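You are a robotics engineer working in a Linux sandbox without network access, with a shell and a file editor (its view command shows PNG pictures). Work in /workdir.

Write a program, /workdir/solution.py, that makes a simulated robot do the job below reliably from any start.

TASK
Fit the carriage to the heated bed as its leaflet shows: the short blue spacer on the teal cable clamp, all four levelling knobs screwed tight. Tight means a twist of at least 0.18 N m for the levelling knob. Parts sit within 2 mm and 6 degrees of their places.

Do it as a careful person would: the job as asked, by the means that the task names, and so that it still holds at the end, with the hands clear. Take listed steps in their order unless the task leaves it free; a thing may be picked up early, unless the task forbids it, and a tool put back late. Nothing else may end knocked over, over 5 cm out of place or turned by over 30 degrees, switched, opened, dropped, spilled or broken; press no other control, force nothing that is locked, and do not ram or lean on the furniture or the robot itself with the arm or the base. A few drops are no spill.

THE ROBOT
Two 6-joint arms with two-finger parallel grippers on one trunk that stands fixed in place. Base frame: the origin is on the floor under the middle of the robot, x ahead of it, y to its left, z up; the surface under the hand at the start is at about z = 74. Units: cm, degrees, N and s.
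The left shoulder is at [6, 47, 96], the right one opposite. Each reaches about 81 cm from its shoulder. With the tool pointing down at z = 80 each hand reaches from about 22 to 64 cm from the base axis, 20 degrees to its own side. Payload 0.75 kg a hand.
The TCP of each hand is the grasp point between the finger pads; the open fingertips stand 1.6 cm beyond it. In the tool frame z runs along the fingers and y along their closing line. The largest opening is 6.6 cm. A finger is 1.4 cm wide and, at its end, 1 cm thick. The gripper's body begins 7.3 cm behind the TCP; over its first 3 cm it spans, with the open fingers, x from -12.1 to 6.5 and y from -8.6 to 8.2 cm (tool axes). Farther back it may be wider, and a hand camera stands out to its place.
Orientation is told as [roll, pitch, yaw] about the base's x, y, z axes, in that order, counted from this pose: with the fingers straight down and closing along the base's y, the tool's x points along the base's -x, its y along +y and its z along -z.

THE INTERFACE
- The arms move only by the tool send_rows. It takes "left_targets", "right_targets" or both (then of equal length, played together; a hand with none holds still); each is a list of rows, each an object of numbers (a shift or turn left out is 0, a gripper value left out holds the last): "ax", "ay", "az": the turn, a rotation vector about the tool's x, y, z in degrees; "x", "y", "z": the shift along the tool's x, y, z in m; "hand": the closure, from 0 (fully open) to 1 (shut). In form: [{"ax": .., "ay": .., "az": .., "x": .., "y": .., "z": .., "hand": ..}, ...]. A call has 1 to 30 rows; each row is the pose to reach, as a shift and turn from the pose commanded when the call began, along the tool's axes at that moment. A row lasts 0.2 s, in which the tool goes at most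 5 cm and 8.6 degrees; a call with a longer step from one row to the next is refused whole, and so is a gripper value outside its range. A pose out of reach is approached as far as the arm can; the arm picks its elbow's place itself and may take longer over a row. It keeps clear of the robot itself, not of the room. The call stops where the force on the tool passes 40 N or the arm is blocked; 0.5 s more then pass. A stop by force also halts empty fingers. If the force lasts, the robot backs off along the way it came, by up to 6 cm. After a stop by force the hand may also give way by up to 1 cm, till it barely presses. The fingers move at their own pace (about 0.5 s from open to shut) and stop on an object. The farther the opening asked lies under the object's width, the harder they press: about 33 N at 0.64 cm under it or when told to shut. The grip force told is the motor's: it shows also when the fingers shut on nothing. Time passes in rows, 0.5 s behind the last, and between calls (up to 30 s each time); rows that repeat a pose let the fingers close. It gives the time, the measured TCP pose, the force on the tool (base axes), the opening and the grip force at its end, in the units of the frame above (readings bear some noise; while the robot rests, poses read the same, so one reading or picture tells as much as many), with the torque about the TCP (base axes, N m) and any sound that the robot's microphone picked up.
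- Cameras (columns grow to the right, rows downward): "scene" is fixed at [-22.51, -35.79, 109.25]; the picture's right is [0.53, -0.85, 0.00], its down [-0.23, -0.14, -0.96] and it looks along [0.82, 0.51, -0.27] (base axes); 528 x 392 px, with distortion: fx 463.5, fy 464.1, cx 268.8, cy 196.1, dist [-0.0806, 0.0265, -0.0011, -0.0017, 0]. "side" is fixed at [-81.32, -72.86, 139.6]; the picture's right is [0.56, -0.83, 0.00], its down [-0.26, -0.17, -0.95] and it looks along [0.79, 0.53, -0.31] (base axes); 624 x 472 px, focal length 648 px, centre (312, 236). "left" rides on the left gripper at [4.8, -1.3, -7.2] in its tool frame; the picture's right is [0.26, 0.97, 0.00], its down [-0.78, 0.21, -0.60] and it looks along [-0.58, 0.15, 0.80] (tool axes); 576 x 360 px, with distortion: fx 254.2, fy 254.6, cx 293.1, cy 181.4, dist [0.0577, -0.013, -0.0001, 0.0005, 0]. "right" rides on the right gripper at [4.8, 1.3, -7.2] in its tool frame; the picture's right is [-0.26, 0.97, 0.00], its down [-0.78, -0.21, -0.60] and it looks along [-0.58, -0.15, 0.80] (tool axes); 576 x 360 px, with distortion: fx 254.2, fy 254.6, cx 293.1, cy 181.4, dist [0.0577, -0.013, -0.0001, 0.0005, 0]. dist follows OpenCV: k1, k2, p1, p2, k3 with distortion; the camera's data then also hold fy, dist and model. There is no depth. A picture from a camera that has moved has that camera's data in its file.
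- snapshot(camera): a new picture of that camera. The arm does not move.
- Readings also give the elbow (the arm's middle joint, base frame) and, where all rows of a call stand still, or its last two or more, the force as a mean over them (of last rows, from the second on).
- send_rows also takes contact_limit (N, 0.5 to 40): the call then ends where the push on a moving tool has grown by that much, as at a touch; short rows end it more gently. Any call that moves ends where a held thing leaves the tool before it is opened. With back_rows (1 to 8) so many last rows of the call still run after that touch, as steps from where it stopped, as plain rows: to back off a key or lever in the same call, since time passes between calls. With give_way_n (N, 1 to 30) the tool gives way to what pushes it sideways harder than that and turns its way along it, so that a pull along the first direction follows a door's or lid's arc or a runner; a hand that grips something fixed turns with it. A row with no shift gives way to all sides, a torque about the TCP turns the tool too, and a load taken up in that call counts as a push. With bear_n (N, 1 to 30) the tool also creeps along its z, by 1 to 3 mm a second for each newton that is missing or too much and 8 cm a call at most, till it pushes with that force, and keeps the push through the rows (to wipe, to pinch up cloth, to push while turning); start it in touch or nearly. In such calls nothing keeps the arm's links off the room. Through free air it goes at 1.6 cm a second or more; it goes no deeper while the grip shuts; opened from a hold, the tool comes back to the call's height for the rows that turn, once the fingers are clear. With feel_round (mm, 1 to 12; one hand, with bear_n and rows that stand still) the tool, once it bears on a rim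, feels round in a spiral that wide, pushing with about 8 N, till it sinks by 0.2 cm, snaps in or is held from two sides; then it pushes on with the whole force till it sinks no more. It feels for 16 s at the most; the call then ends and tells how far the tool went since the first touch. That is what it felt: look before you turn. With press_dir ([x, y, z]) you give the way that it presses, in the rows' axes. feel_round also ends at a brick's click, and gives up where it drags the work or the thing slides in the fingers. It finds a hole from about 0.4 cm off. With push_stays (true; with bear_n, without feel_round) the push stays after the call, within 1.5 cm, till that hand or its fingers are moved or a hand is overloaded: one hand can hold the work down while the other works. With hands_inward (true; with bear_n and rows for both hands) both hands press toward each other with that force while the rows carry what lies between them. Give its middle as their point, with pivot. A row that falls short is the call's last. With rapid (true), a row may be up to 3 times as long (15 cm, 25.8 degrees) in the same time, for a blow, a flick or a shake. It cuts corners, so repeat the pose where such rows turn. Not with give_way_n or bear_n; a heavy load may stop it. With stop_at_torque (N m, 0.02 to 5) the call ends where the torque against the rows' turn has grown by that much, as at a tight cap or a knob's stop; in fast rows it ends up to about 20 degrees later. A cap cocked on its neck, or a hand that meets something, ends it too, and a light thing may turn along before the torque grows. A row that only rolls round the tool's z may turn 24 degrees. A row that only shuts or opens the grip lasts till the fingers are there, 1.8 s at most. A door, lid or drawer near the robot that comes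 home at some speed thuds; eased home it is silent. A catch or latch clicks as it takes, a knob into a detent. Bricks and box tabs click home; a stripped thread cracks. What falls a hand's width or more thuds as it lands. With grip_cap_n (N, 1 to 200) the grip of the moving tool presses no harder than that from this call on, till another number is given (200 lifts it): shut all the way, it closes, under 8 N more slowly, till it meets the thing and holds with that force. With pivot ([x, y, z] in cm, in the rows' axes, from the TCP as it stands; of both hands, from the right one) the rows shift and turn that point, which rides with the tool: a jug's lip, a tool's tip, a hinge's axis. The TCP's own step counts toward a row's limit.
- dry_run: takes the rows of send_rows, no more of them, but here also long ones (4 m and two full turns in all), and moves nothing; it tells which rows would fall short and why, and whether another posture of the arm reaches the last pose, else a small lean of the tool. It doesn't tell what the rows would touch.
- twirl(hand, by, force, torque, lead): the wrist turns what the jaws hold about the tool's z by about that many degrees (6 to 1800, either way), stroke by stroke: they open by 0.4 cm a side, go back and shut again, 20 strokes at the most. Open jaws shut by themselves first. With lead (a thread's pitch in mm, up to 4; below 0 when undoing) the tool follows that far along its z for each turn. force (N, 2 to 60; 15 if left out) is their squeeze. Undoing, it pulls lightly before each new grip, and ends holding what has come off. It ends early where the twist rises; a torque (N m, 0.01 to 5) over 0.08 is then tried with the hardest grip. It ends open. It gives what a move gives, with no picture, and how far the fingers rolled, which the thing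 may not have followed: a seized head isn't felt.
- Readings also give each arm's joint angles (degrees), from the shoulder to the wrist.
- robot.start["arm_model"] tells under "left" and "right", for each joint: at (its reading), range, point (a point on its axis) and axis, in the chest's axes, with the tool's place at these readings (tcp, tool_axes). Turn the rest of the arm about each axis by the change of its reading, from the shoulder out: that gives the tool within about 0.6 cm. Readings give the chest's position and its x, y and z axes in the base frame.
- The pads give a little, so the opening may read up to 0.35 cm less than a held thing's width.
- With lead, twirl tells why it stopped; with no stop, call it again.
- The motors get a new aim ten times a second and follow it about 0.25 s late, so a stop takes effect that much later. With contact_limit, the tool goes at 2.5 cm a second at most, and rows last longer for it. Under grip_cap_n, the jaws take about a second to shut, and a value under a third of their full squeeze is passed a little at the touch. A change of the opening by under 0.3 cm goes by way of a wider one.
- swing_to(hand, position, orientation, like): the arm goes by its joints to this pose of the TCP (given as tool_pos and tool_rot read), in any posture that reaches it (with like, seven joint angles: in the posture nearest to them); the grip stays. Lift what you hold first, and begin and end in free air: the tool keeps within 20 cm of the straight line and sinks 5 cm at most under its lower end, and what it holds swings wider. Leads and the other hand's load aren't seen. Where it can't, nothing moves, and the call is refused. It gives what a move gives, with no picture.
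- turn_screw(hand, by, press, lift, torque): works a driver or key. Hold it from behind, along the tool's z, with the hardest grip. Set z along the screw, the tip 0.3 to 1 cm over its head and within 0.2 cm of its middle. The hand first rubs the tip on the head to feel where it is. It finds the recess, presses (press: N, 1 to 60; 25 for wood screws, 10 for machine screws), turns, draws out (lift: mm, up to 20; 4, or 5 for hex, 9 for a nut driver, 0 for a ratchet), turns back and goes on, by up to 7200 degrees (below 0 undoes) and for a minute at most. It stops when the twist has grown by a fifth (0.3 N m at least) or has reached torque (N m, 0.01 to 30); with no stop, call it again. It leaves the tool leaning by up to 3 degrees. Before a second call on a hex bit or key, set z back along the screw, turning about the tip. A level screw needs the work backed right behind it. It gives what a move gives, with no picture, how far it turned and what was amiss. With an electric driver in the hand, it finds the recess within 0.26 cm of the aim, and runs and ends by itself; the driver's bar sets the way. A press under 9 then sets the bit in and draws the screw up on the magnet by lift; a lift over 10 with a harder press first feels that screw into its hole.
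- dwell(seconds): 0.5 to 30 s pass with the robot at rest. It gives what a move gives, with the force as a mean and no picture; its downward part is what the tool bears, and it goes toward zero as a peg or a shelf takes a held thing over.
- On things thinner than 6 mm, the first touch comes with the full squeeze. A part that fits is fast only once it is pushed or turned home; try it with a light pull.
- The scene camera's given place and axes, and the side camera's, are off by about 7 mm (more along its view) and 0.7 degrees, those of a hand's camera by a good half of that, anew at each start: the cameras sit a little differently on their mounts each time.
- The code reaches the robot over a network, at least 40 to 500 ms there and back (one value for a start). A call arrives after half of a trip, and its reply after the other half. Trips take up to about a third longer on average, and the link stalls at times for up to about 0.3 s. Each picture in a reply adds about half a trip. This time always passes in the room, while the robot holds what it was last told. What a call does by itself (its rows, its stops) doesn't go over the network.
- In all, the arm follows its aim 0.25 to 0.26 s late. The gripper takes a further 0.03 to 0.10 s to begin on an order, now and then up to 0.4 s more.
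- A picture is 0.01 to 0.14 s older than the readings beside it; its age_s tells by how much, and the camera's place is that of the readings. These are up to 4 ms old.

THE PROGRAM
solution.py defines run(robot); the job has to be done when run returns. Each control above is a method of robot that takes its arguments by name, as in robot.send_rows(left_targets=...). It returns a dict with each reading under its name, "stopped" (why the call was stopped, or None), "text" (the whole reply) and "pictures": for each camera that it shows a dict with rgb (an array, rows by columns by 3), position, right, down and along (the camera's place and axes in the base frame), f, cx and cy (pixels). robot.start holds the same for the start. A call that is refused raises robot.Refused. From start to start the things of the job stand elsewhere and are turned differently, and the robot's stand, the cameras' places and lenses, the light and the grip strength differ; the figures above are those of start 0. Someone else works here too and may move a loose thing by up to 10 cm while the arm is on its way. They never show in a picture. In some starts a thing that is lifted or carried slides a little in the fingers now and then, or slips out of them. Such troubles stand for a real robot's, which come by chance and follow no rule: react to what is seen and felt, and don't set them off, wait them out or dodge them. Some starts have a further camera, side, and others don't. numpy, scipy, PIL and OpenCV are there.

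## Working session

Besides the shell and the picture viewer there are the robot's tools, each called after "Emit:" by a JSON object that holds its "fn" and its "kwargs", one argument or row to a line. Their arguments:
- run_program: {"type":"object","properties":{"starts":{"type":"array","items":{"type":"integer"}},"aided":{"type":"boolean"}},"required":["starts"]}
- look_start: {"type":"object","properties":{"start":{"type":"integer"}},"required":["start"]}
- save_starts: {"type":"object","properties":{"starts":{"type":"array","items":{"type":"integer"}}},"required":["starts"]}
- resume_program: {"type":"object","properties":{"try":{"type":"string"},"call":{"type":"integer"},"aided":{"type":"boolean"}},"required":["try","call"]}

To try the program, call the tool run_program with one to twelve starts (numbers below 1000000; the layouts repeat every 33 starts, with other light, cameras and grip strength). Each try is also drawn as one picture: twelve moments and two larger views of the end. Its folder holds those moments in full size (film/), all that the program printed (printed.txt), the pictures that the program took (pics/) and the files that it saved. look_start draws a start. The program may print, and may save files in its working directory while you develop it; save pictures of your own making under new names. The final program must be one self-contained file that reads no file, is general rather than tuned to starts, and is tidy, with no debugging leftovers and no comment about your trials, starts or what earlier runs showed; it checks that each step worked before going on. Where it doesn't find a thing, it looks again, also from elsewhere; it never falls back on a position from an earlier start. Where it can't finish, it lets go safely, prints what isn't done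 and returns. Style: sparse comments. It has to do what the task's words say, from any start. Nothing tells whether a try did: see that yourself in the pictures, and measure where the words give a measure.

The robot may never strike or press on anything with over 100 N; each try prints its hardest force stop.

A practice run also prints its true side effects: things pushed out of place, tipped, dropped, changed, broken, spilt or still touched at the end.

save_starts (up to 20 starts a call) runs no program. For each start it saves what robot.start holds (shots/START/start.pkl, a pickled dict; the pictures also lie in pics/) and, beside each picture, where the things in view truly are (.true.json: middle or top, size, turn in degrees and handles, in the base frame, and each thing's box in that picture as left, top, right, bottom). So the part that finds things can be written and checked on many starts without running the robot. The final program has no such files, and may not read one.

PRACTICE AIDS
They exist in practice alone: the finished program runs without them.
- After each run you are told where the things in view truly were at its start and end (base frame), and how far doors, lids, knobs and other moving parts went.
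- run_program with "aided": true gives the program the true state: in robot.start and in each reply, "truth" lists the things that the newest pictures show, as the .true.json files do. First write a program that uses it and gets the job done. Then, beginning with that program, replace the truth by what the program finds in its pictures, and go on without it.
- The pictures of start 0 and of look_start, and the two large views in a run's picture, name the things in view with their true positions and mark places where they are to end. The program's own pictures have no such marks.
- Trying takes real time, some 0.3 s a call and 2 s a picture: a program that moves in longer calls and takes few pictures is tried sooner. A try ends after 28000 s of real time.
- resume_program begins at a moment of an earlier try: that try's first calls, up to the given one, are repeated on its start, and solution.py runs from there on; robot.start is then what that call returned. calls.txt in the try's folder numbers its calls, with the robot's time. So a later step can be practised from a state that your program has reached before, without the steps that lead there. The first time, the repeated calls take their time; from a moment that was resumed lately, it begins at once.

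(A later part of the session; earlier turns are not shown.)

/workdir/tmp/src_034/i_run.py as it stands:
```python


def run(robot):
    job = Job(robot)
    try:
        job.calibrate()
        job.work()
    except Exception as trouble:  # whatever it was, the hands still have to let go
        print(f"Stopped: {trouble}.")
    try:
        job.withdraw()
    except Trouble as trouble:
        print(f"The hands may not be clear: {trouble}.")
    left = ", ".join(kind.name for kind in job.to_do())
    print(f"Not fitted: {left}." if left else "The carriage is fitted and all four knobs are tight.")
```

```bash
cd /workdir; ls; cat src/h_job.py
```

```text
dev
pics
runs
shots
solution.py
src
start0
tmp


# ---------------------------------------------------------------- the job

GUIDED = 1.6  # a spacer let go less far down its screw can tilt and jam
THREAD_RUN = 0.44  # how far a knob goes down from its first catch to its seat
TURNING_GRIP = pose((0, 0, TIP), TOOL_DOWN)  # keeps the fingertips well above the carriage
ROLL_LIMIT = 163
AMPLE_TWIST = 0.42  # as read, with the wrist's friction


def seated(kind, screw):
    return Thing(kind, pose(SCREWS[screw] + (kind.seat + kind.height / 2) * UP))


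def wound_back(arm, place):
    """A knob at this place, turned so that the hand on it has its wrist wound back."""
    return Thing(KNOB, pose(place, turn(UP, arm.bearing(place) + ROLL_LIMIT)))


def wind(arm, roll):
    """Turns the held knob till the wrist is at this angle; False where it meets resistance first."""
    return arm.roll(arm.aimed[5] - roll, 12, stop_at_torque=0.13)


class Job(Bench):
    turned = 0  #D

    # ---- planning

    def stage(self):
        return STAGE + DECK * UP * len(of(CARRIAGE, self.fitted))

    def stance(self, arm, kind, held, foot, drop, reach, blocks):
        """Cost and bed-frame pose of the best way to stand a held part on a point of the bed."""
        places = np.array([ON_SCREWS @ pose(rotation=turn(UP, a)) for a in (0, 180)]
                          if kind is CARRIAGE else stances(kind, held, foot))
        tools = self.rig.bed @ places @ inverse(held)
        eyes = (places @ inverse(held) @ inverse(arm.hand))[:, :3, 3]
        costs = strain(arm, tools, reach) + norm(eyes[:, :2]) / 4 + 8 * ramp(eyes[:, 2] - places[:, 2, 3], 7, 3) ** 2
        if kind is KNOB and drop > 0:
            roll = wrist_roll(arm, tools)
            costs += np.where(roll < -20, np.inf, 2 * ramp(roll, 60, -20))
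        costs += squeeze(clearance(shifted(tools, -drop * UP), gripper_points(kind.opening), blocks))
        k = cheapest(arm, tools, costs)
        return (np.inf, None) if k is None else (costs[k], places[k])

    def destination(self, arm, kind, held, screws, blocks=()):
        """Cost, pose and screw for a held part; the screw is None where it has to be set down first."""
        if kind is CARRIAGE:
            return *self.stance(arm, kind, held, None, 0, WORK_REACH, blocks), 0
        lean = lean_of(held)
        cost, place = self.stance(arm, kind, held, self.stage(), -0.15, PICK_REACH, blocks)
        options = [(cost / 2 + 14 + max(-32 - lean, lean - 42, 0) / 3, place, None)]
        if kind is KNOB and abs(lean) < 6 and abs(held[0, 3]) < 0.3:
            held = pose(held[:3, 3], TOOL_DOWN)
        elif kind is KNOB or not -33 < lean < 36:
            screws = []
        for screw in screws:
            tip = SCREWS[screw] + SCREW_TOP * UP
            drop = SCREW_TOP - kind.seat - 0.2 * (kind is not KNOB)
            options.append((*self.stance(arm, kind, held, tip, drop, WORK_REACH, blocks), screw))
        return min(options, key=lambda option: option[0])

    def plan(self, thing, screws):
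        """Cost, arm and in-hand pose of the best way to pick a thing up."""
        kind, blocks = thing.kind, self.blocks(but=thing)
        tools, leans = grasps(thing)
        tools[:, 2, 3] -= self.height_error(thing, blocks)
        room = squeeze(clearance(tools, gripper_points(kind.opening), blocks)) + 1.5 * (np.arange(len(tools)) % 2)
        tools[:, 2, 3] += self.height_error(thing, blocks)
        best = (np.inf, None, None)
        for arm in self.rig.arms:
            costs = strain(arm, tools, PICK_REACH) + room + 2 * (arm is not self.working)
            for lean in sorted(set(leans), key=lambda lean: costs[leans == lean].min()):
                k = cheapest(arm, tools, np.where((leans == lean) & (costs < best[0]), costs, np.inf))
                if k is not None:
                    held = inverse(tools[k]) @ thing.pose
                    cost = costs[k] + self.destination(arm, kind, kind.squared(held), screws)[0]
                    best = min(best, (cost, arm, held), key=lambda option: option[0])
        return best

    def height_error(self, thing, blocks):
        """How far a thing that lies flat seems to be above what bears it."""
        if thing.kind is CARRIAGE or 0.1 < thing.pose[2, 2] < 0.99:
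            return 0
        foot = pose(thing.place - thing.kind.rise(thing.pose[:3, 2]) * UP)
        return np.clip(clearance(foot[None], np.zeros((1, 3)), blocks)[0] / 3, -1, 1)

    def choose(self, kind, screws):
        for lookouts in (LOOKOUTS, MORE_LOOKOUTS):
            if not of(kind, self.loose):
                self.mirages = []
                self.survey(lookouts, kind)
        options = []
        for thing in of(kind, self.loose):
            cost, arm, _ = self.plan(thing, screws)
            x, y, _ = carry(inverse(self.home), thing.place)
            cost = min(cost, 60) + 40 * (x > 21.5) + np.hypot(x + 8, y + 3) / 6 + 25 * thing.tries
            options.append((cost, arm, thing))
        if not options:
            raise Trouble(f"no {kind.name} was found")
        _, arm, thing = min(options, key=lambda option: option[0])
        thing.tries += 1
        return arm or self.nearer(thing.place), thing

    # ---- handling

    def close_on(self, arm, thing, held):
        """Has a last look at a thing from just above it, comes down and grips it."""
        kind = thing.kind
        arm.approach(shifted(thing.pose @ inverse(held), 2.4 * UP), gap=kind.opening)
        view = arm.snap()
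        fit = kind.fit(view, inverse(view.camera), thing.pose, spread([0.4, 0.4, 0.25], 2))
        note("hover", kind.name, fit.pose[:3, 3] - thing.place, fit.hits, fit.share, "lean", lean_of(held), arm.side)  #D
        if fit.share < 0.45:
            thing.range = 20
            self.notice(view)
            raise Trouble(f"the {kind.name} is no longer there")
        thing.pose = fit.pose if kind is CARRIAGE else pose(fit.pose[:3, 3], thing.pose[:3, :3])
        goal = thing.pose @ inverse(held)
        for _ in range(3):
            miss = arm.approach(goal, 2.4, free=False)[:3]
            note("at", miss @ goal[:3, :3], felt(arm))  #D
            if (np.abs(miss @ goal[:3, :3]) < (0.17, 0.35, 0.25)).all():
                break
            arm.slack.drift(1)
            arm.slack.learn(APPROACH_WAY, arm.aimed - arm.q, APPROACH_WAY * (miss[2] < 0.1))
        held = inverse(arm.tool) @ thing.pose
        held[1, 3] = 0
        arm.fingers(0)
        if not arm.holds(kind):
            raise Trouble(f"the {kind.name} wasn't caught ({arm.gap:.2f} cm)")
        self.held = Thing(kind, kind.squared(held))

    def pick(self, arm, thing, held):
        self.use(arm)
        self.travel(arm, shifted(thing.pose @ inverse(held), 4.5 * UP), gap=thing.kind.opening, rest=0)
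        self.close_on(arm, thing, held)
        self.loose.remove(thing)
        self.origin = thing, arm.tool
        held = self.held.pose  #D
        arm.lift(4)
        self.snap(arm)
        note("picked", held, self.held.pose, self.held.fit.hits, self.held.fit.share, felt(arm))  #D

    def fetch(self, kind, screws):
        """Gets a part into a hand that can fit it: the arm, the part's pose there, and its screw."""
        arm, thing = self.choose(kind, screws)
        for _ in range(4):
            self.inspect(arm, thing)
            self.leave_if_on_screw(thing)
            _, arm, held = self.plan(thing, screws)
            note("plan", kind.name, float(_), arm and arm.side, held)  #D
            if arm is None:
                raise Trouble(f"there is no way to take hold of a {kind.name}")
            self.pick(arm, thing, held)
            _, place, screw = self.destination(arm, kind, self.held.pose, screws, self.blocks())
            note("destination", float(_), place, screw)  #D
            if place is None:
                raise Trouble(f"the {kind.name} can't be brought to the bed")
            if screw is not None:
                return arm, place, screw
            thing = self.set_down(arm, place)
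            arm = self.plan(thing, screws)[1] or arm
        raise Trouble(f"no good hold on a {kind.name} was found")

    def leave_if_on_screw(self, thing):
        place = carry(inverse(self.rig.bed), thing.place)
        aside = norm((SCREWS - place)[:, :2])
        low = thing.kind is KNOB or thing.kind is not CARRIAGE and place[2] < 2.1
        if low and aside.min() < 0.4 and thing.pose[2, 2] > 0.99:
            if aside.argmin() in self.free_screws(thing.kind):
                self.pending = seated(thing.kind, aside.argmin())
            self.loose.remove(thing)
            raise Trouble(f"the {thing.kind.name} is on a screw already")

    def tool_for(self, place):
        held = self.held.pose
        if self.held.kind is KNOB and abs(lean_of(held)) < 6:
            held = pose(held[:3, 3], TOOL_DOWN)
        return self.rig.bed @ place @ inverse(held)

    def offset(self, arm, place):
        """How far the held thing is from a place: sideways, at the worst of its holes, and upward."""
        holes = SCREWS if self.held.kind is CARRIAGE else -self.held.kind.height / 2 * UP[None]
        miss = carry(inverse(self.rig.bed) @ arm.tool @ self.held.pose, holes) - carry(place, holes)
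        note("   offset", miss.mean(0), norm(miss[:, :2]).max(), miss[:, 2] if len(miss) > 1 else "", "held", self.held.pose[:3, 3], lean_of(self.held.pose), self.held.fit.hits, self.held.fit.share, "bed", self.rig.fit.hits, self.rig.fit.share, "F", np.array(arm.reply[arm.side + "_contact_force"]), truth(self.held.kind.name, arm.tool[:3, 3]), truth("heated bed", arm.tool[:3, 3]))  #D
        return norm(miss[:, :2]).max(), miss[:, 2]

    def bring(self, arm, place, in_doubt=False):
        """Carries the held thing over a place; in doubt, by way of a fresh look at the whole bed."""
        if in_doubt:
            note("AFRESH", self.rig.bed)  #D
            self.rig.loosen(0.4, 1)
            self.find_bed(arm)
            note("   found", self.rig.bed, self.rig.fit.hits, self.rig.fit.strays, self.rig.fit.count, truth("heated bed", arm.tool[:3, 3]))  #D
        self.travel(arm, shifted(self.tool_for(place), 2.3 * UP), rest=0)
        arm.approach(shifted(self.tool_for(place), 1.3 * UP))
        if not self.sight(arm) and not in_doubt:
            self.bring(arm, place, in_doubt=True)

    def align(self, arm, place, tolerance):
        """Holds the thing just over a place; gives its height there."""
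        for attempt in range(6):
            arm.approach(shifted(self.tool_for(place), HOVER * UP))
            self.sight(arm)
            aside, above = self.offset(arm, place)
            touching = above.max() < 0.05
            if aside < tolerance + 0.03 * attempt + 0.1 * touching and above.max() < HOVER + 0.35:
                return max(above.mean(), 0)
        raise Trouble(f"the {self.held.kind.name} couldn't be brought over its place")

    def let_go(self, arm):
        arm.ease()
        arm.fingers(min(arm.gap + 1.6, FULL_GAP))
        self.held = self.origin = None
        arm.lift(3.5)

    def set_down(self, arm, place):
        thing = Thing(self.held.kind, pose(carry(self.rig.bed, place[:3, 3])))
        self.bring(arm, place)
        arm.sink(self.align(arm, place, 0.3) + 0.1)
        self.rig.loosen(0.05, 0.3)
        self.loose.append(thing)
        self.let_go(arm)
        return thing

    def put_back(self, arm):
        thing, tool = self.origin
        arm.lift(2.5)
        self.travel(arm, shifted(tool, 3.4 * UP))
        arm.approach(tool, 2.4, free=False)
        self.loose.append(thing)
        self.pending = None
        self.let_go(arm)

    def lies(self, arm, place, within, below):
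        """Whether the held thing, pressed down, is centred on a place and no higher than `below`."""
        self.rig.loosen(0.1, 0.5)
        within += 0.15 * (not self.sight(arm))
        aside, above = self.offset(arm, place)
        return aside < within and above.max() < below

    def lower(self, arm, place, push, depth):
        """Brings the held thing down over the screws' tips till it has gone on by `depth`."""
        for attempt in range(3):
            self.bring(arm, place, in_doubt=attempt > 0)
            arm.sink(self.align(arm, place, 0.1) + push)
            if self.lies(arm, place, 0.55, -depth):
                return
            arm.seek()
            if self.lies(arm, place, 0.55, -depth):
                return
            arm.lift(2)
        raise Trouble(f"the {self.held.kind.name} didn't go on")

    def start_thread(self, arm, place):
        """Presses the held knob on its screw's tip and gives it a first turn."""
        for attempt in range(4):
            self.bring(arm, place, in_doubt=attempt > 0)
            arm.sink(self.align(arm, place, 0.1) + 0.55)
            if self.lies(arm, place, 0.22, 0.25):
                self.turned = arm.q[5] + ROLL_LIMIT  #D
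                origin, self.origin = self.origin, None  # a threaded knob is not to be put back
                if wind(arm, -ROLL_LIMIT) and self.lies(arm, place, 0.35, 0.25):
                    return
                note("UNWIND", felt(arm))  #D
                arm.ease()
                wind(arm, ROLL_LIMIT)
                self.origin = origin
            arm.lift(2)
        raise Trouble("the knob didn't take the thread")

    def shows(self, view, part):
        """Whether a picture shows a part in its seat."""
        fit = part.kind.fit(view, inverse(view.camera) @ self.rig.bed, part.pose, spread(0.2, 2))
        miss = fit.pose[:3, 3] - part.place
        note("confirm", view.on_bed, part.kind.name, miss, between(fit.pose[:3, 2], UP), fit.hits, fit.share, truth(part.kind.name, carry(self.rig.bed, part.place)), truth("heated bed", miss))  #D
        miss[2] -= np.clip(miss[2], 0, 0.15 + THREAD_RUN * (not part.tight))
        seen = view.on_bed and fit.share > (0.68 if part.kind is CARRIAGE else 0.45)
        return seen and norm(miss) < 0.3 and between(fit.pose[:3, 2], UP) < 5

    def views_of(self, arm, part):
        yield self.snap(arm, search=True)
        for aside in (0, 50, -50):
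            view = self.look(arm, carry(self.rig.bed, part.place), aside, 6, 9)
            yield view if view.on_bed else self.look(arm, self.rig.bed[:3, 3], aside, 9, 15, search=True)

    def confirm(self, arm):
        """Lists the part that was being fitted as fitted, if a picture shows it so."""
        part, self.pending = self.pending, None
        self.rig.loosen(0.1, 0.5)
        self.fitted.append(part)
        views = []
        for view in self.views_of(arm, part):
            if self.shows(view, part):
                return True
            views.append(view)
        self.fitted.remove(part)
        self.notice_stuck(part.kind, views)
        return False

    def free_screws(self, *kinds):
        taken = [t.place for t in self.fitted if t.kind in kinds]
        return [k for k, screw in enumerate(SCREWS) if all(norm((place - screw)[:2]) > 1 for place in taken)]

    # ---- the leaflet's steps

    def fit_spacer(self, kind):
        screws = [k for k in self.free_screws(TALL, SHORT) if (k == 0) == (kind is SHORT)]
        arm, place, screw = self.fetch(kind, screws)
        self.pending = seated(kind, screw)
        self.lower(arm, place, 0.8, 0.4)
        arm.sink(max(self.offset(arm, place)[1].max() + GUIDED, 0))
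        self.sight(arm); self.offset(arm, place)  #D

    def fit_carriage(self, kind):
        for carriage in of(kind, self.loose):
            if norm(self.rig.bed[:3, 3] - self.home[:3, 3]) < 7 and self.plan(carriage, [])[0] > 13:
                self.draw_near(self.nearer(carriage.place))
        arm, seat, _ = self.fetch(kind, [])
        self.pending = Thing(kind, seat)
        self.lower(arm, shifted(seat, (SCREW_TOP - SPACER_TOP) * UP), 0.95, 0.5)

    def fit_knob(self, kind):
        slack = [t for t in of(KNOB, self.fitted) if not t.tight]
        if slack:
            arm = self.return_to(slack[0])
        else:
            arm, place, screw = self.fetch(kind, self.within_reach(self.free_screws(KNOB)))
            self.pending = seated(kind, screw)
            self.start_thread(arm, place)
            self.regrip(arm)
        self.tighten(arm, resists=bool(slack))
        self.pending.tight = True

    def return_to(self, knob):
        """Takes hold of a knob that is on its screw already; gives the arm."""
        self.within_reach([norm(SCREWS - knob.place).argmin()])
        arm = self.nearer(carry(self.rig.bed, knob.place))
        self.look(arm, carry(self.rig.bed, knob.place), 0, 6, 9)
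        thing = wound_back(arm, carry(self.rig.bed, knob.place + THREAD_RUN / 2 * UP))
        self.travel(arm, shifted(thing.pose @ inverse(TURNING_GRIP), 3.5 * UP))
        self.fitted.remove(knob)
        self.pending = knob
        self.close_on(arm, thing, TURNING_GRIP)
        return arm

    def regrip(self, arm):
        """Lifts off the held knob, winds the wrist back and takes hold again."""
        thing = wound_back(arm, carry(arm.tool, self.held.place))
        self.let_go(arm)
        arm.roll(arm.aimed[5] - ROLL_LIMIT)
        self.close_on(arm, thing, TURNING_GRIP)

    def tighten(self, arm, resists):
        """Screws the held knob down, stroke by stroke, till it is firm in a fresh grip."""
        for _ in range(14):
            arm.sink(0.45)
            start = arm.q[5]  #D
            if resists and self.firm(arm):
                self.turned += start - arm.q[5]; note("stroke", float(self.turned), arm.twist)  #D
                return
            resists = not wind(arm, -ROLL_LIMIT)
            self.turned += start - arm.q[5]; note("stroke", float(self.turned), arm.twist, arm.tool[:3, 3] - carry(self.rig.bed, self.pending.place), felt(arm), truth("knob", arm.tool[:3, 3]), truth("heated bed", arm.tool[:3, 3]))  #D
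            self.regrip(arm)
        raise Trouble("a knob didn't get tight")

    def firm(self, arm):
        """Turns on in small steps; True once the twist is ample."""
        for _ in range(16):
            before = arm.twist
            if not arm.roll(5) or not arm.holds(KNOB):
                raise Trouble("the hold on the knob was lost")
            note("firm", arm.twist, arm.q[5], arm.aimed[5], felt(arm), truth("knob", arm.tool[:3, 3]), truth("heated bed", arm.tool[:3, 3]))  #D
            if (before + arm.twist) / 2 > AMPLE_TWIST:
                return True
        return False

    # ---- shifting the bed

    def served(self, bed, shifts, screws):
        """For each shift of the bed, which screws one upright hand can reach, along with the stage."""
        def reaches(arm, point, limit):
            return arm.chain.stretch(upright(carry(bed, point + 4.5 * UP), 0) + moves) < limit

        moves = np.zeros((len(shifts), 4, 4))
        moves[:, :3, 3] = shifts
        borne = [carry(inverse(self.home), carry(bed, SCREWS[k]) + shifts)[:, 0] > -13 for k in screws]
        reached = [[reaches(arm, SCREWS[k], WORK_REACH - 0.4) & reaches(arm, STAGE, PICK_REACH - 0.7)
                    for k in screws] for arm in self.rig.arms]
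        return (np.any(reached, 0) & borne).T

    def within_reach(self, screws):
        """The screws whose knobs can be fitted now; slides the bed where there are none."""
        for last in (False, False, True):
            now = self.served(self.rig.bed, np.zeros((1, 3)), screws)[0]
            if now.any():
                return [k for k, served in zip(screws, now) if served]
            if last:
                raise Trouble("a screw is out of reach")
            shifts = grid(np.arange(-11.5, 1, 0.5), np.arange(-9, 4.1, 0.5), [0]) @ self.home[:3, :3].T
            places, doubt = self.home[:3, 3] + shifts, grid((-0.9, 0.9), (-0.9, 0.9), [0])
            count = np.all([self.served(self.home, shifts + d, screws) for d in doubt], 0).sum(1)
            costs = norm(places - self.rig.bed[:3, 3]) - 30 * (count > 0) - 3 * count
            for thing in self.loose:
                costs += 8 * (np.abs(thing.place - places)[:, :2].max(1) < PLATE_HALF + 2.3)
            self.slide(shifted(self.home, shifts[costs.argmin()]), *of(CARRIAGE, self.fitted))

    def draw_near(self, arm):
        """Pulls the bed toward an arm by the nearest spacer, in line with its middle so that it won't turn."""
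        bed = self.rig.bed
        spacer = min(of(TALL, self.fitted), key=lambda t: norm(carry(bed, t.place) - arm.chain.shoulder))
        self.slide(shifted(bed, 5 * level(heading(bed[:3, :3] @ spacer.place))), spacer)

    def slide(self, goal, handle):
        """Slides the bed over the board by a part that is fitted to it."""
        kind = handle.kind
        tools = grasps(Thing(kind, self.rig.bed @ handle.pose))[0][::2]
        ends = goal @ inverse(self.rig.bed) @ tools
        room = squeeze(clearance(tools, gripper_points(kind.opening), self.blocks(but=handle)))
        options = []
        for arm in self.rig.arms:
            costs = strain(arm, tools, PICK_REACH - 0.5) + strain(arm, ends, PICK_REACH - 0.5) + room
            k = cheapest(arm, tools, costs)
            if k is not None:
                options.append((costs[k], arm, inverse(self.rig.bed) @ tools[k]))
        if not options:
            raise Trouble("the bed can't be shifted")
        _, arm, grasp = min(options, key=lambda option: option[0])
        note("slide", goal[:3, 3] - self.rig.bed[:3, 3], arm.side, grasp)  #D
        self.use(arm)
        self.travel(arm, shifted(self.rig.bed @ grasp, 3.5 * UP), gap=kind.opening)
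        self.sight(arm)
        arm.approach(self.rig.bed @ grasp, 2.4, free=False)
        arm.fingers(0)
        if not arm.holds(kind):
            raise Trouble(f"the {kind.name} wasn't caught")
        grasp = inverse(self.rig.bed) @ arm.tool
        aim = goal @ grasp
        for _ in range(3):
            arm.move(aim, step=0.5)
            miss = difference(goal @ grasp, arm.tool) * (1, 1, 0, 0, 0, 1)
            note("sliding", miss, felt(arm), truth("heated bed", goal[:3, 3]))  #D
            if norm(miss[:2]) < 0.35 or arm.chain.posture(shifted(aim, miss[:3])) is None:
                break
            aim = shifted(aim, np.clip(miss[:3], -1.2, 1.2))
        moved = arm.tool @ inverse(grasp)
        skew = turn(UP, heading(moved[:, 0]) - heading(goal[:, 0]))
        self.rig.bed = pose((*moved[:2, 3], goal[2, 3]), skew @ goal[:3, :3])
        self.rig.loosen(0.4, 2)
        arm.ease()
        arm.fingers(kind.opening)
        arm.lift(4)
        if not self.sight(arm):
            self.find_bed(arm)
        note("slid", self.rig.bed[:3, 3] - goal[:3, 3], truth("heated bed", goal[:3, 3]))  #D

    # ---- the whole

    def free_hand(self):
        arm = self.working
        if self.origin and arm.holds(self.held.kind):
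            self.put_back(arm)
        else:
            self.let_go(arm)

    def recover(self):
        """Frees the hand after a mishap and takes stock of the bed."""
        self.free_hand()
        self.rig.loosen(0.3, 1)
        if self.pending:
            self.confirm(self.working)
        if not self.look(self.working, self.rig.bed[:3, 3], 0, 9, 13).on_bed:
            self.find_bed(self.working)

    def to_do(self):
        """The parts still to be fitted, in the leaflet's order."""
        return [kind for kind, count in COUNTS.items()
                for _ in range(count - sum(t.tight for t in of(kind, self.fitted)))]

    def next_step(self):
        """Looks round, fits one part, or at the end puts the bed back in its place; False when all is done."""
        away = difference(self.rig.bed, self.home)
        if not self.surveyed:
            self.survey(LOOKOUTS)
        elif self.to_do():
            kind = self.to_do()[0]
            checkpoint(self, kind.name)  #D
            {CARRIAGE: self.fit_carriage, KNOB: self.fit_knob}.get(kind, self.fit_spacer)(kind)
            self.let_go(self.working)
            if not self.confirm(self.working):
                raise Trouble(f"a {kind.name} isn't in its place")
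        elif norm(away[:2]) > 3 or abs(away[5]) > 15 * DEG:
            self.slide(self.home, *of(CARRIAGE, self.fitted))
        else:
            return False
        return True

    def work(self):
        for _ in range(60):
            try:
                if self.mishaps:
                    self.recover()
                if not self.next_step():
                    return
                self.mishaps = 0
            except Trouble as trouble:
                note("TROUBLE", trouble)  #D
                self.mishaps += 1
                if self.mishaps > 11:
                    raise
                print(f"Trying again: {trouble}.")
        raise Trouble("too much went wrong")

    def check_over(self):
        """Looks whether the carriage still lies true under the knobs."""
        def agree(view):
            knobs = sum(self.shows(view, knob) for knob in of(KNOB, self.fitted))
            note("CHECK", knobs, self.shows(self.masked(view), carriage))  #D
            return knobs > 1 and self.shows(self.masked(view), carriage)

        carriage = of(CARRIAGE, self.fitted)[0]
        carriage.tight = any(agree(view) for view in self.views_of(self.working, carriage))

    def withdraw(self):
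        """Ends with empty hands, clear of the work."""
        if self.held or self.working.gap < FULL_GAP - 0.3:
            self.free_hand()
        self.park(self.working)
```

```bash
cd /workdir; cat src/d_arm.py; cat src/i_run.py; cat dev/ed.py; cat dev/build.py
```

```text
# ---------------------------------------------------------------- the arms

FULL_GAP = 6.6
JOINTS = [0, 1, 3, 4, 5, 6]
APPROACH_WAY = np.array([1, 1, 1, 1, -1, 1])
SHOULDER = np.array([0, 1, 0, 0, 0, 0])
JOINT_TOLERANCE = np.array([0.025, 0.03, 0.04, 0.05, 0.05, 0.15])


class Trouble(Exception):
    """A step did not go as intended."""


class Chain:
    """Kinematics of one arm; joint angles are in degrees, counted as on the left arm."""

    def __init__(self, start, side):
        model = start["arm_model"][side]
        chest = np.array(start["chest position"])
        self.signs = np.ones(6) if side == "left" else np.array([-1, 1, 1, -1, 1, -1])
        self.home = np.array(model["at"])[JOINTS] * self.signs
        self.low, self.high = np.sort(np.array(model["range"])[JOINTS].T * self.signs, 0)
        self.points = np.array(model["point"])[JOINTS] + chest
        self.axes = unit(np.array(model["axis"])[JOINTS]) * self.signs[:, None]
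        self.skews = [np.cross(np.eye(3), a) for a in self.axes]
        self.tool = pose(model["tcp"] + chest, np.transpose(model["tool_axes"]))
        self.shoulder = self.points[1]

    def links(self, q):
        frames = [np.eye(4)]
        for K, point, angle in zip(self.skews, self.points, (q - self.home) * DEG):
            step = np.eye(4)
            step[:3, :3] += np.sin(angle) * K + (1 - np.cos(angle)) * K @ K
            step[:3, 3] = point - step[:3, :3] @ point
            frames.append(frames[-1] @ step)
        return frames[1:]

    def forward(self, q):
        return self.links(q)[-1] @ self.tool

    def jacobian(self, q):
        frames = self.links(q)
        tcp = (frames[-1] @ self.tool)[:3, 3]
        axes = np.array([F[:3, :3] @ a for F, a in zip(frames, self.axes)])
        points = np.array([carry(F, p) for F, p in zip(frames, self.points)])
        return np.r_[np.cross(axes, tcp - points).T, axes.T] * DEG

    def solve(self, T, q):
        """Joint angles for a pose, starting from q; None where there are none."""
        q = np.array(q, float)
        for _ in range(40):
            error = difference(T, self.forward(q))
            if np.abs(error).max() < 1e-5:
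                q[5] = wrap(q[5])
                return q
            step = np.linalg.lstsq(self.jacobian(q), error, rcond=None)[0]
            q += step * min(1, 30 / np.abs(step[:5]).max())
            q[2] = np.clip(q[2], 3, 175)
        return None

    def posture(self, T, margin=2.5):
        """Joint angles for a pose, with elbow and wrist well bent; None where it is out of reach."""
        bearing = heading(T[:3, 3] - 20 * T[:3, 2] - self.shoulder)
        q = self.solve(T, [-bearing, 25, 70, 0, 80, 0])
        if q is None or q[2] < 20 or q[4] < 18 or (q < self.low + margin).any() or (q > self.high - margin).any():
            return None
        return q

    def stretch(self, poses):
        return norm(poses[..., :3, 3] - 20 * poses[..., :3, 2] - self.shoulder)


class Slack:
    """How far each joint's command has to lead it: a sag, plus friction either way."""

    SCATTER = np.array([0.06, 0.13, 0.2, 0.13, 0.22, 0.18])

    def __init__(self):
        self.terms = np.array([[0, 0.12], [-0.65, 1.1], [0.05, 0.4], [0, 0.08], [-0.1, 0.3], [0, 0.15]])
        self.doubt = np.array([np.diag([s, 0.6 * s]) ** 2 for s in (0.15, 0.5, 0.3, 0.2, 0.25, 0.2)])

    def lead(self, way):
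        return self.terms[:, 0] + way * self.terms[:, 1]

    def drift(self, amount):
        self.doubt += np.diag([1, 0.1]) * np.square(amount * self.SCATTER)[:, None, None]

    def learn(self, way, lead, moved):
        error = lead - self.lead(way)
        for j in np.flatnonzero(way * moved > 0.25):
            h = np.array([1, way[j]])
            gain = self.doubt[j] @ h / (h @ self.doubt[j] @ h + self.SCATTER[j] ** 2)
            self.terms[j] += gain * np.clip(error[j], -1, 1)
            self.doubt[j] -= np.outer(gain, h @ self.doubt[j])
        self.terms[:, 1] = np.clip(self.terms[:, 1], 0.03, 2.0)


def told_pose(reply, side):
    spin = Rotation.from_euler("xyz", reply[side + "_tool_rot"], degrees=True).as_matrix()
    return pose(reply[side + "_tool_pos"], spin @ TOOL_DOWN)


def row(twist, gap):
    values = dict(zip(("x", "y", "z", "ax", "ay", "az"), map(float, twist * np.repeat([0.01, 1 / DEG], 3))))
    return values if gap is None else dict(values, hand=float(np.clip(1 - gap / FULL_GAP, 0, 1)))


class Arm:
    """One arm. Goals are true poses: joint errors and slack are made up for here."""

    def __init__(self, robot, side):
        self.robot, self.side = robot, side
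        self.chain = Chain(robot.start, side)
        self.slack = Slack()
        self.errors = np.zeros(6)
        self.hand = inverse(nominal_mount(1 if side == "left" else -1))  # the tool, seen from its camera
        self.gains = np.ones(3)
        self.q = self.last_seen = self.chain.home
        self.read(robot.start)
        self.aim, self.aimed = told_pose(robot.start, side), self.q
        self.unsure = True  # the commanded pose is known only roughly

    def read(self, reply):
        self.reply = reply
        self.gap = reply[self.side + "_finger_gap"]
        self.twist = reply[self.side + "_wrist_torque"][2]
        angles = np.array(reply[self.side + "_joint angles"])[JOINTS] * self.chain.signs
        self.q = self.joints(told_pose(reply, self.side), angles)

    def call(self, control, **arguments):
        try:
            self.read(control(**arguments))
        except self.robot.Refused as refusal:
            raise Trouble(f"a move was refused: {refusal}") from refusal

    def joints(self, told, near):
        q = self.chain.solve(told, near)
        return near if q is None else q

    @property
    def tool(self):
        return self.chain.forward(self.q + self.errors)

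    def camera(self, q):
        return self.chain.forward(q + self.errors) @ inverse(self.hand)

    def snap(self):
        view = View(self.robot.snapshot(camera=self.side)["pictures"][self.side], self.gains)
        view.arm, view.gap, view.q, view.camera = self, self.gap, self.q, self.camera(self.q)
        view.hide(self.hand, finger_hulls(self.gap))
        return view

    def bearing(self, point):
        return heading(point - self.chain.shoulder)

    def viewpoint(self, target, aside, back, height):
        """An upright tool pose within reach from which the camera faces the target."""
        place = target - back * level(self.bearing(target) + aside) + height * UP
        for _ in range(40):
            T = upright(place, heading(target - place))
            if self.chain.posture(T) is not None and self.chain.posture(T)[2] > 30:
                return T
            place = place - level(self.bearing(place))
        raise Trouble(f"the {self.side} arm can't look there")

    def raised(self, T, height):
        """A pose above T, drawn toward the shoulder where the arm would fall short."""
        high = shifted(T, height * UP)
        excess = self.chain.stretch(high) - max(self.chain.stretch(T), 58.5)
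        return shifted(high, -1.1 * max(excess, 0) * level(self.bearing(high[:3, 3])))

    def path(self, start, goal, step):
        """Joint angles along a straight line; the wrist rolls evenly."""
        end = self.chain.posture(goal)
        if end is None:
            raise Trouble(f"a pose is out of the {self.side} arm's reach")
        first = self.chain.forward(start)
        lean = between(first[:3, 2], goal[:3, 2])
        count = max(norm(goal[:3, 3] - first[:3, 3]), norm(difference(goal, first)[3:]) * 20,
                    abs(end[5] - start[5]) * 0.35, lean * 0.5) / step
        points, q = [], start
        for share in np.linspace(0, 1, int(count) + 2)[1:-1]:
            axis = first[:3, 2] + share * (goal[:3, 2] - first[:3, 2])
            now = self.chain.forward(q)[:3, :3]
            place = first[:3, 3] + share * (goal[:3, 3] - first[:3, 3])
            q = self.joints(pose(place, swing(now[:, 2], axis) @ now), q).copy()
            q[5] = start[5] + share * (end[5] - start[5])
            points.append(q)
        return points + [end]

    def route(self, goals, step):
        points = [self.q + self.errors]
        for goal in goals:
            points += self.path(points[-1], goal, step)
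        return np.array(points[1:])

    def move(self, *goals, step=3.0, gap=None, rest=2):
        """Passes through the goals along straight lines."""
        before, held, way, aims = self.q, self.q, np.zeros(6), []
        for q in self.route(goals, step) - self.errors:
            moving = np.abs(q - held) > JOINT_TOLERANCE
            way, held = np.where(moving, np.sign(q - held), way), np.where(moving, q, held)
            aims.append(held + self.slack.lead(way))
        self.send(aims + aims[-1:] * rest, gap)
        self.slack.drift(min(0.03 * np.abs(self.q - before)[1:3].sum(), 1.0))

    def lift(self, height):
        self.move(shifted(self.tool, height * UP), step=1.2)
        if self.unsure:
            self.reset()

    def approach(self, goal, drop=1.0, free=True, gap=None):
        """Comes down on a pose with every joint's slack taken up the same way."""
        end, above = (self.chain.posture(shifted(goal, h * UP)) for h in (0, drop))
        if end is None or above is None:
            raise Trouble(f"a pose is out of the {self.side} arm's reach")
        way = APPROACH_WAY
        above[[0, 3, 5]] = end[[0, 3, 5]]
        above[2] = min(above[2], end[2])
        back = above - way * [0.7, 0.8, 1.0, 1.3, 1.0, 1.3]
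        first = back + self.slack.lead(-way)
        line = np.r_[np.linspace(back, above, 5), np.linspace(above, end, int(drop / 0.3) + 2)[1:], [end]]
        aims = np.r_[[first, first], line + self.slack.lead(way)] - self.errors
        self.send([(self.aimed + aims[0]) / 2, *aims], gap)
        if free:
            self.slack.drift(0.3)
            self.slack.learn(way, self.aimed - self.q, way)
        return difference(self.tool, goal)

    def sink(self, depth):
        """Goes on straight down after an approach."""
        q = self.q + self.errors
        change = self.joints(shifted(self.tool, -depth * UP), q) - q
        steps = np.r_[np.linspace(0, 1, int(depth / 0.2) + 2)[1:], np.ones(4)]
        try:
            self.send(self.aimed + np.outer(steps, change))
        except Trouble:  # the joints' friction can pass for a hard touch
            self.ease(press=0.4)

    def seek(self):
        """Bears down and feels round till the held thing drops in."""
        down = [float(x) for x in self.aim[:3, :3].T @ -UP]
        if self.play([row(np.zeros(6), None)] * 3, self.aimed, self.aim, bear_n=4, feel_round=3, press_dir=down):
            self.reset()

    def reset(self):
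        """Makes the measured pose the commanded one."""
        self.aimed, self.aim, self.unsure = self.q, told_pose(self.reply, self.side), False
        self.call(self.robot.swing_to, hand=self.side, position=self.reply[self.side + "_tool_pos"],
                  orientation=self.reply[self.side + "_tool_rot"], like=self.reply[self.side + "_joint angles"])
        note("reset", self.aimed - self.q, felt(self))  #D

    def ease(self, press=0.0):
        """Stays where it is and stops pushing, or bears down from the shoulder by `press` degrees."""
        if self.unsure:
            self.reset()
        self.send([self.q + self.slack.lead(np.sign(press) * SHOULDER) + press * SHOULDER] * 2)

    def send(self, aims, gap=None):
        """Commands a run of joint angles as rows."""
        poses, q, T = [], self.aimed, self.aim
        for aim in aims:
            error = difference(self.chain.forward(aim), T)
            count = int(max(norm(error[:3]) / 4.6, norm(error[3:]) / DEG / 8)) + 1
            poses += [(p, self.chain.forward(p)) for p in np.linspace(q, aim, count + 1)[1:]]
            q, T = poses[-1]
        while poses:
            batch, poses = poses[:20], poses[20:]
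            if not self.play([row(to_twist(inverse(self.aim) @ T), gap) for _, T in batch], *batch[-1]):
                raise Trouble(f"the {self.side} arm was stopped: {self.reply['stopped']}")
            if np.abs(self.aimed - self.q)[:5].max() > 9:
                self.reset()
                raise Trouble(f"the {self.side} arm didn't follow")

    def play(self, rows, aimed, aim, **options):
        self.call(self.robot.send_rows, **{self.side + "_targets": rows}, **options)
        if self.reply["stopped"]:
            note("STOPPED", felt(self))  #D
            aimed, aim, self.unsure = self.q, told_pose(self.reply, self.side), True
            self.slack.drift(1)
        self.aimed, self.aim = aimed, aim
        return not self.reply["stopped"]

    def roll(self, degrees, pace=23.5, **options):
        """Turns the wrist alone; False where that was stopped."""
        rows = [{"az": float(a)} for a in np.linspace(0, degrees, int(abs(degrees) / pace) + 2)[1:]]
        aim = self.aim @ pose(rotation=turn(UP, degrees))
        return self.play(rows, self.joints(aim, self.aimed - (0, 0, 0, 0, 0, degrees)), aim, **options)

    def rest(self):
        self.call(self.robot.dwell, seconds=0.5)

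    def fingers(self, gap):
        self.send([self.aimed] * 2, gap)

    def holds(self, kind):
        return abs(self.gap - kind.width + 0.15) < 0.45


def run(robot):
    job = Job(robot)
    try:
        job.calibrate()
        job.work()
        job.check_over()
    except Exception as trouble:  # whatever it was, the hands still have to let go
        print(f"Stopped: {trouble}.")
    try:
        job.withdraw()
    except Trouble as trouble:
        print(f"The hands may not be clear: {trouble}.")
    left = ", ".join(kind.name for kind in job.to_do())
    print(f"Not fitted: {left}." if left else "The carriage is fitted and all four knobs are tight.")
def sub(p,*pairs):
    p='/workdir/src/'+p; s=open(p).read()
    for a,b in zip(pairs[::2],pairs[1::2]):
        assert s.count(a)==1,(a,s.count(a)); s=s.replace(a,b)
    open(p,'w').write(s)
import sys,glob,os,re
os.chdir('/workdir')
final='--final' in sys.argv
text=''.join(open(f).read() for f in sorted(glob.glob('src/*.py')))
open('dev/sol.py','w').write(text+'\n\n'+open('dev/note.py').read())
if final:
    text=''.join(l for l in text.splitlines(True) if not l.rstrip().endswith('#D'))
else:
    for f in ['dev/note.py']+sys.argv[1:]:
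        text+='\n\n'+open(f).read()
open('solution.py','w').write(text)
compile(text,'solution.py','exec'); print(len(text.split('\n')),'lines')
```

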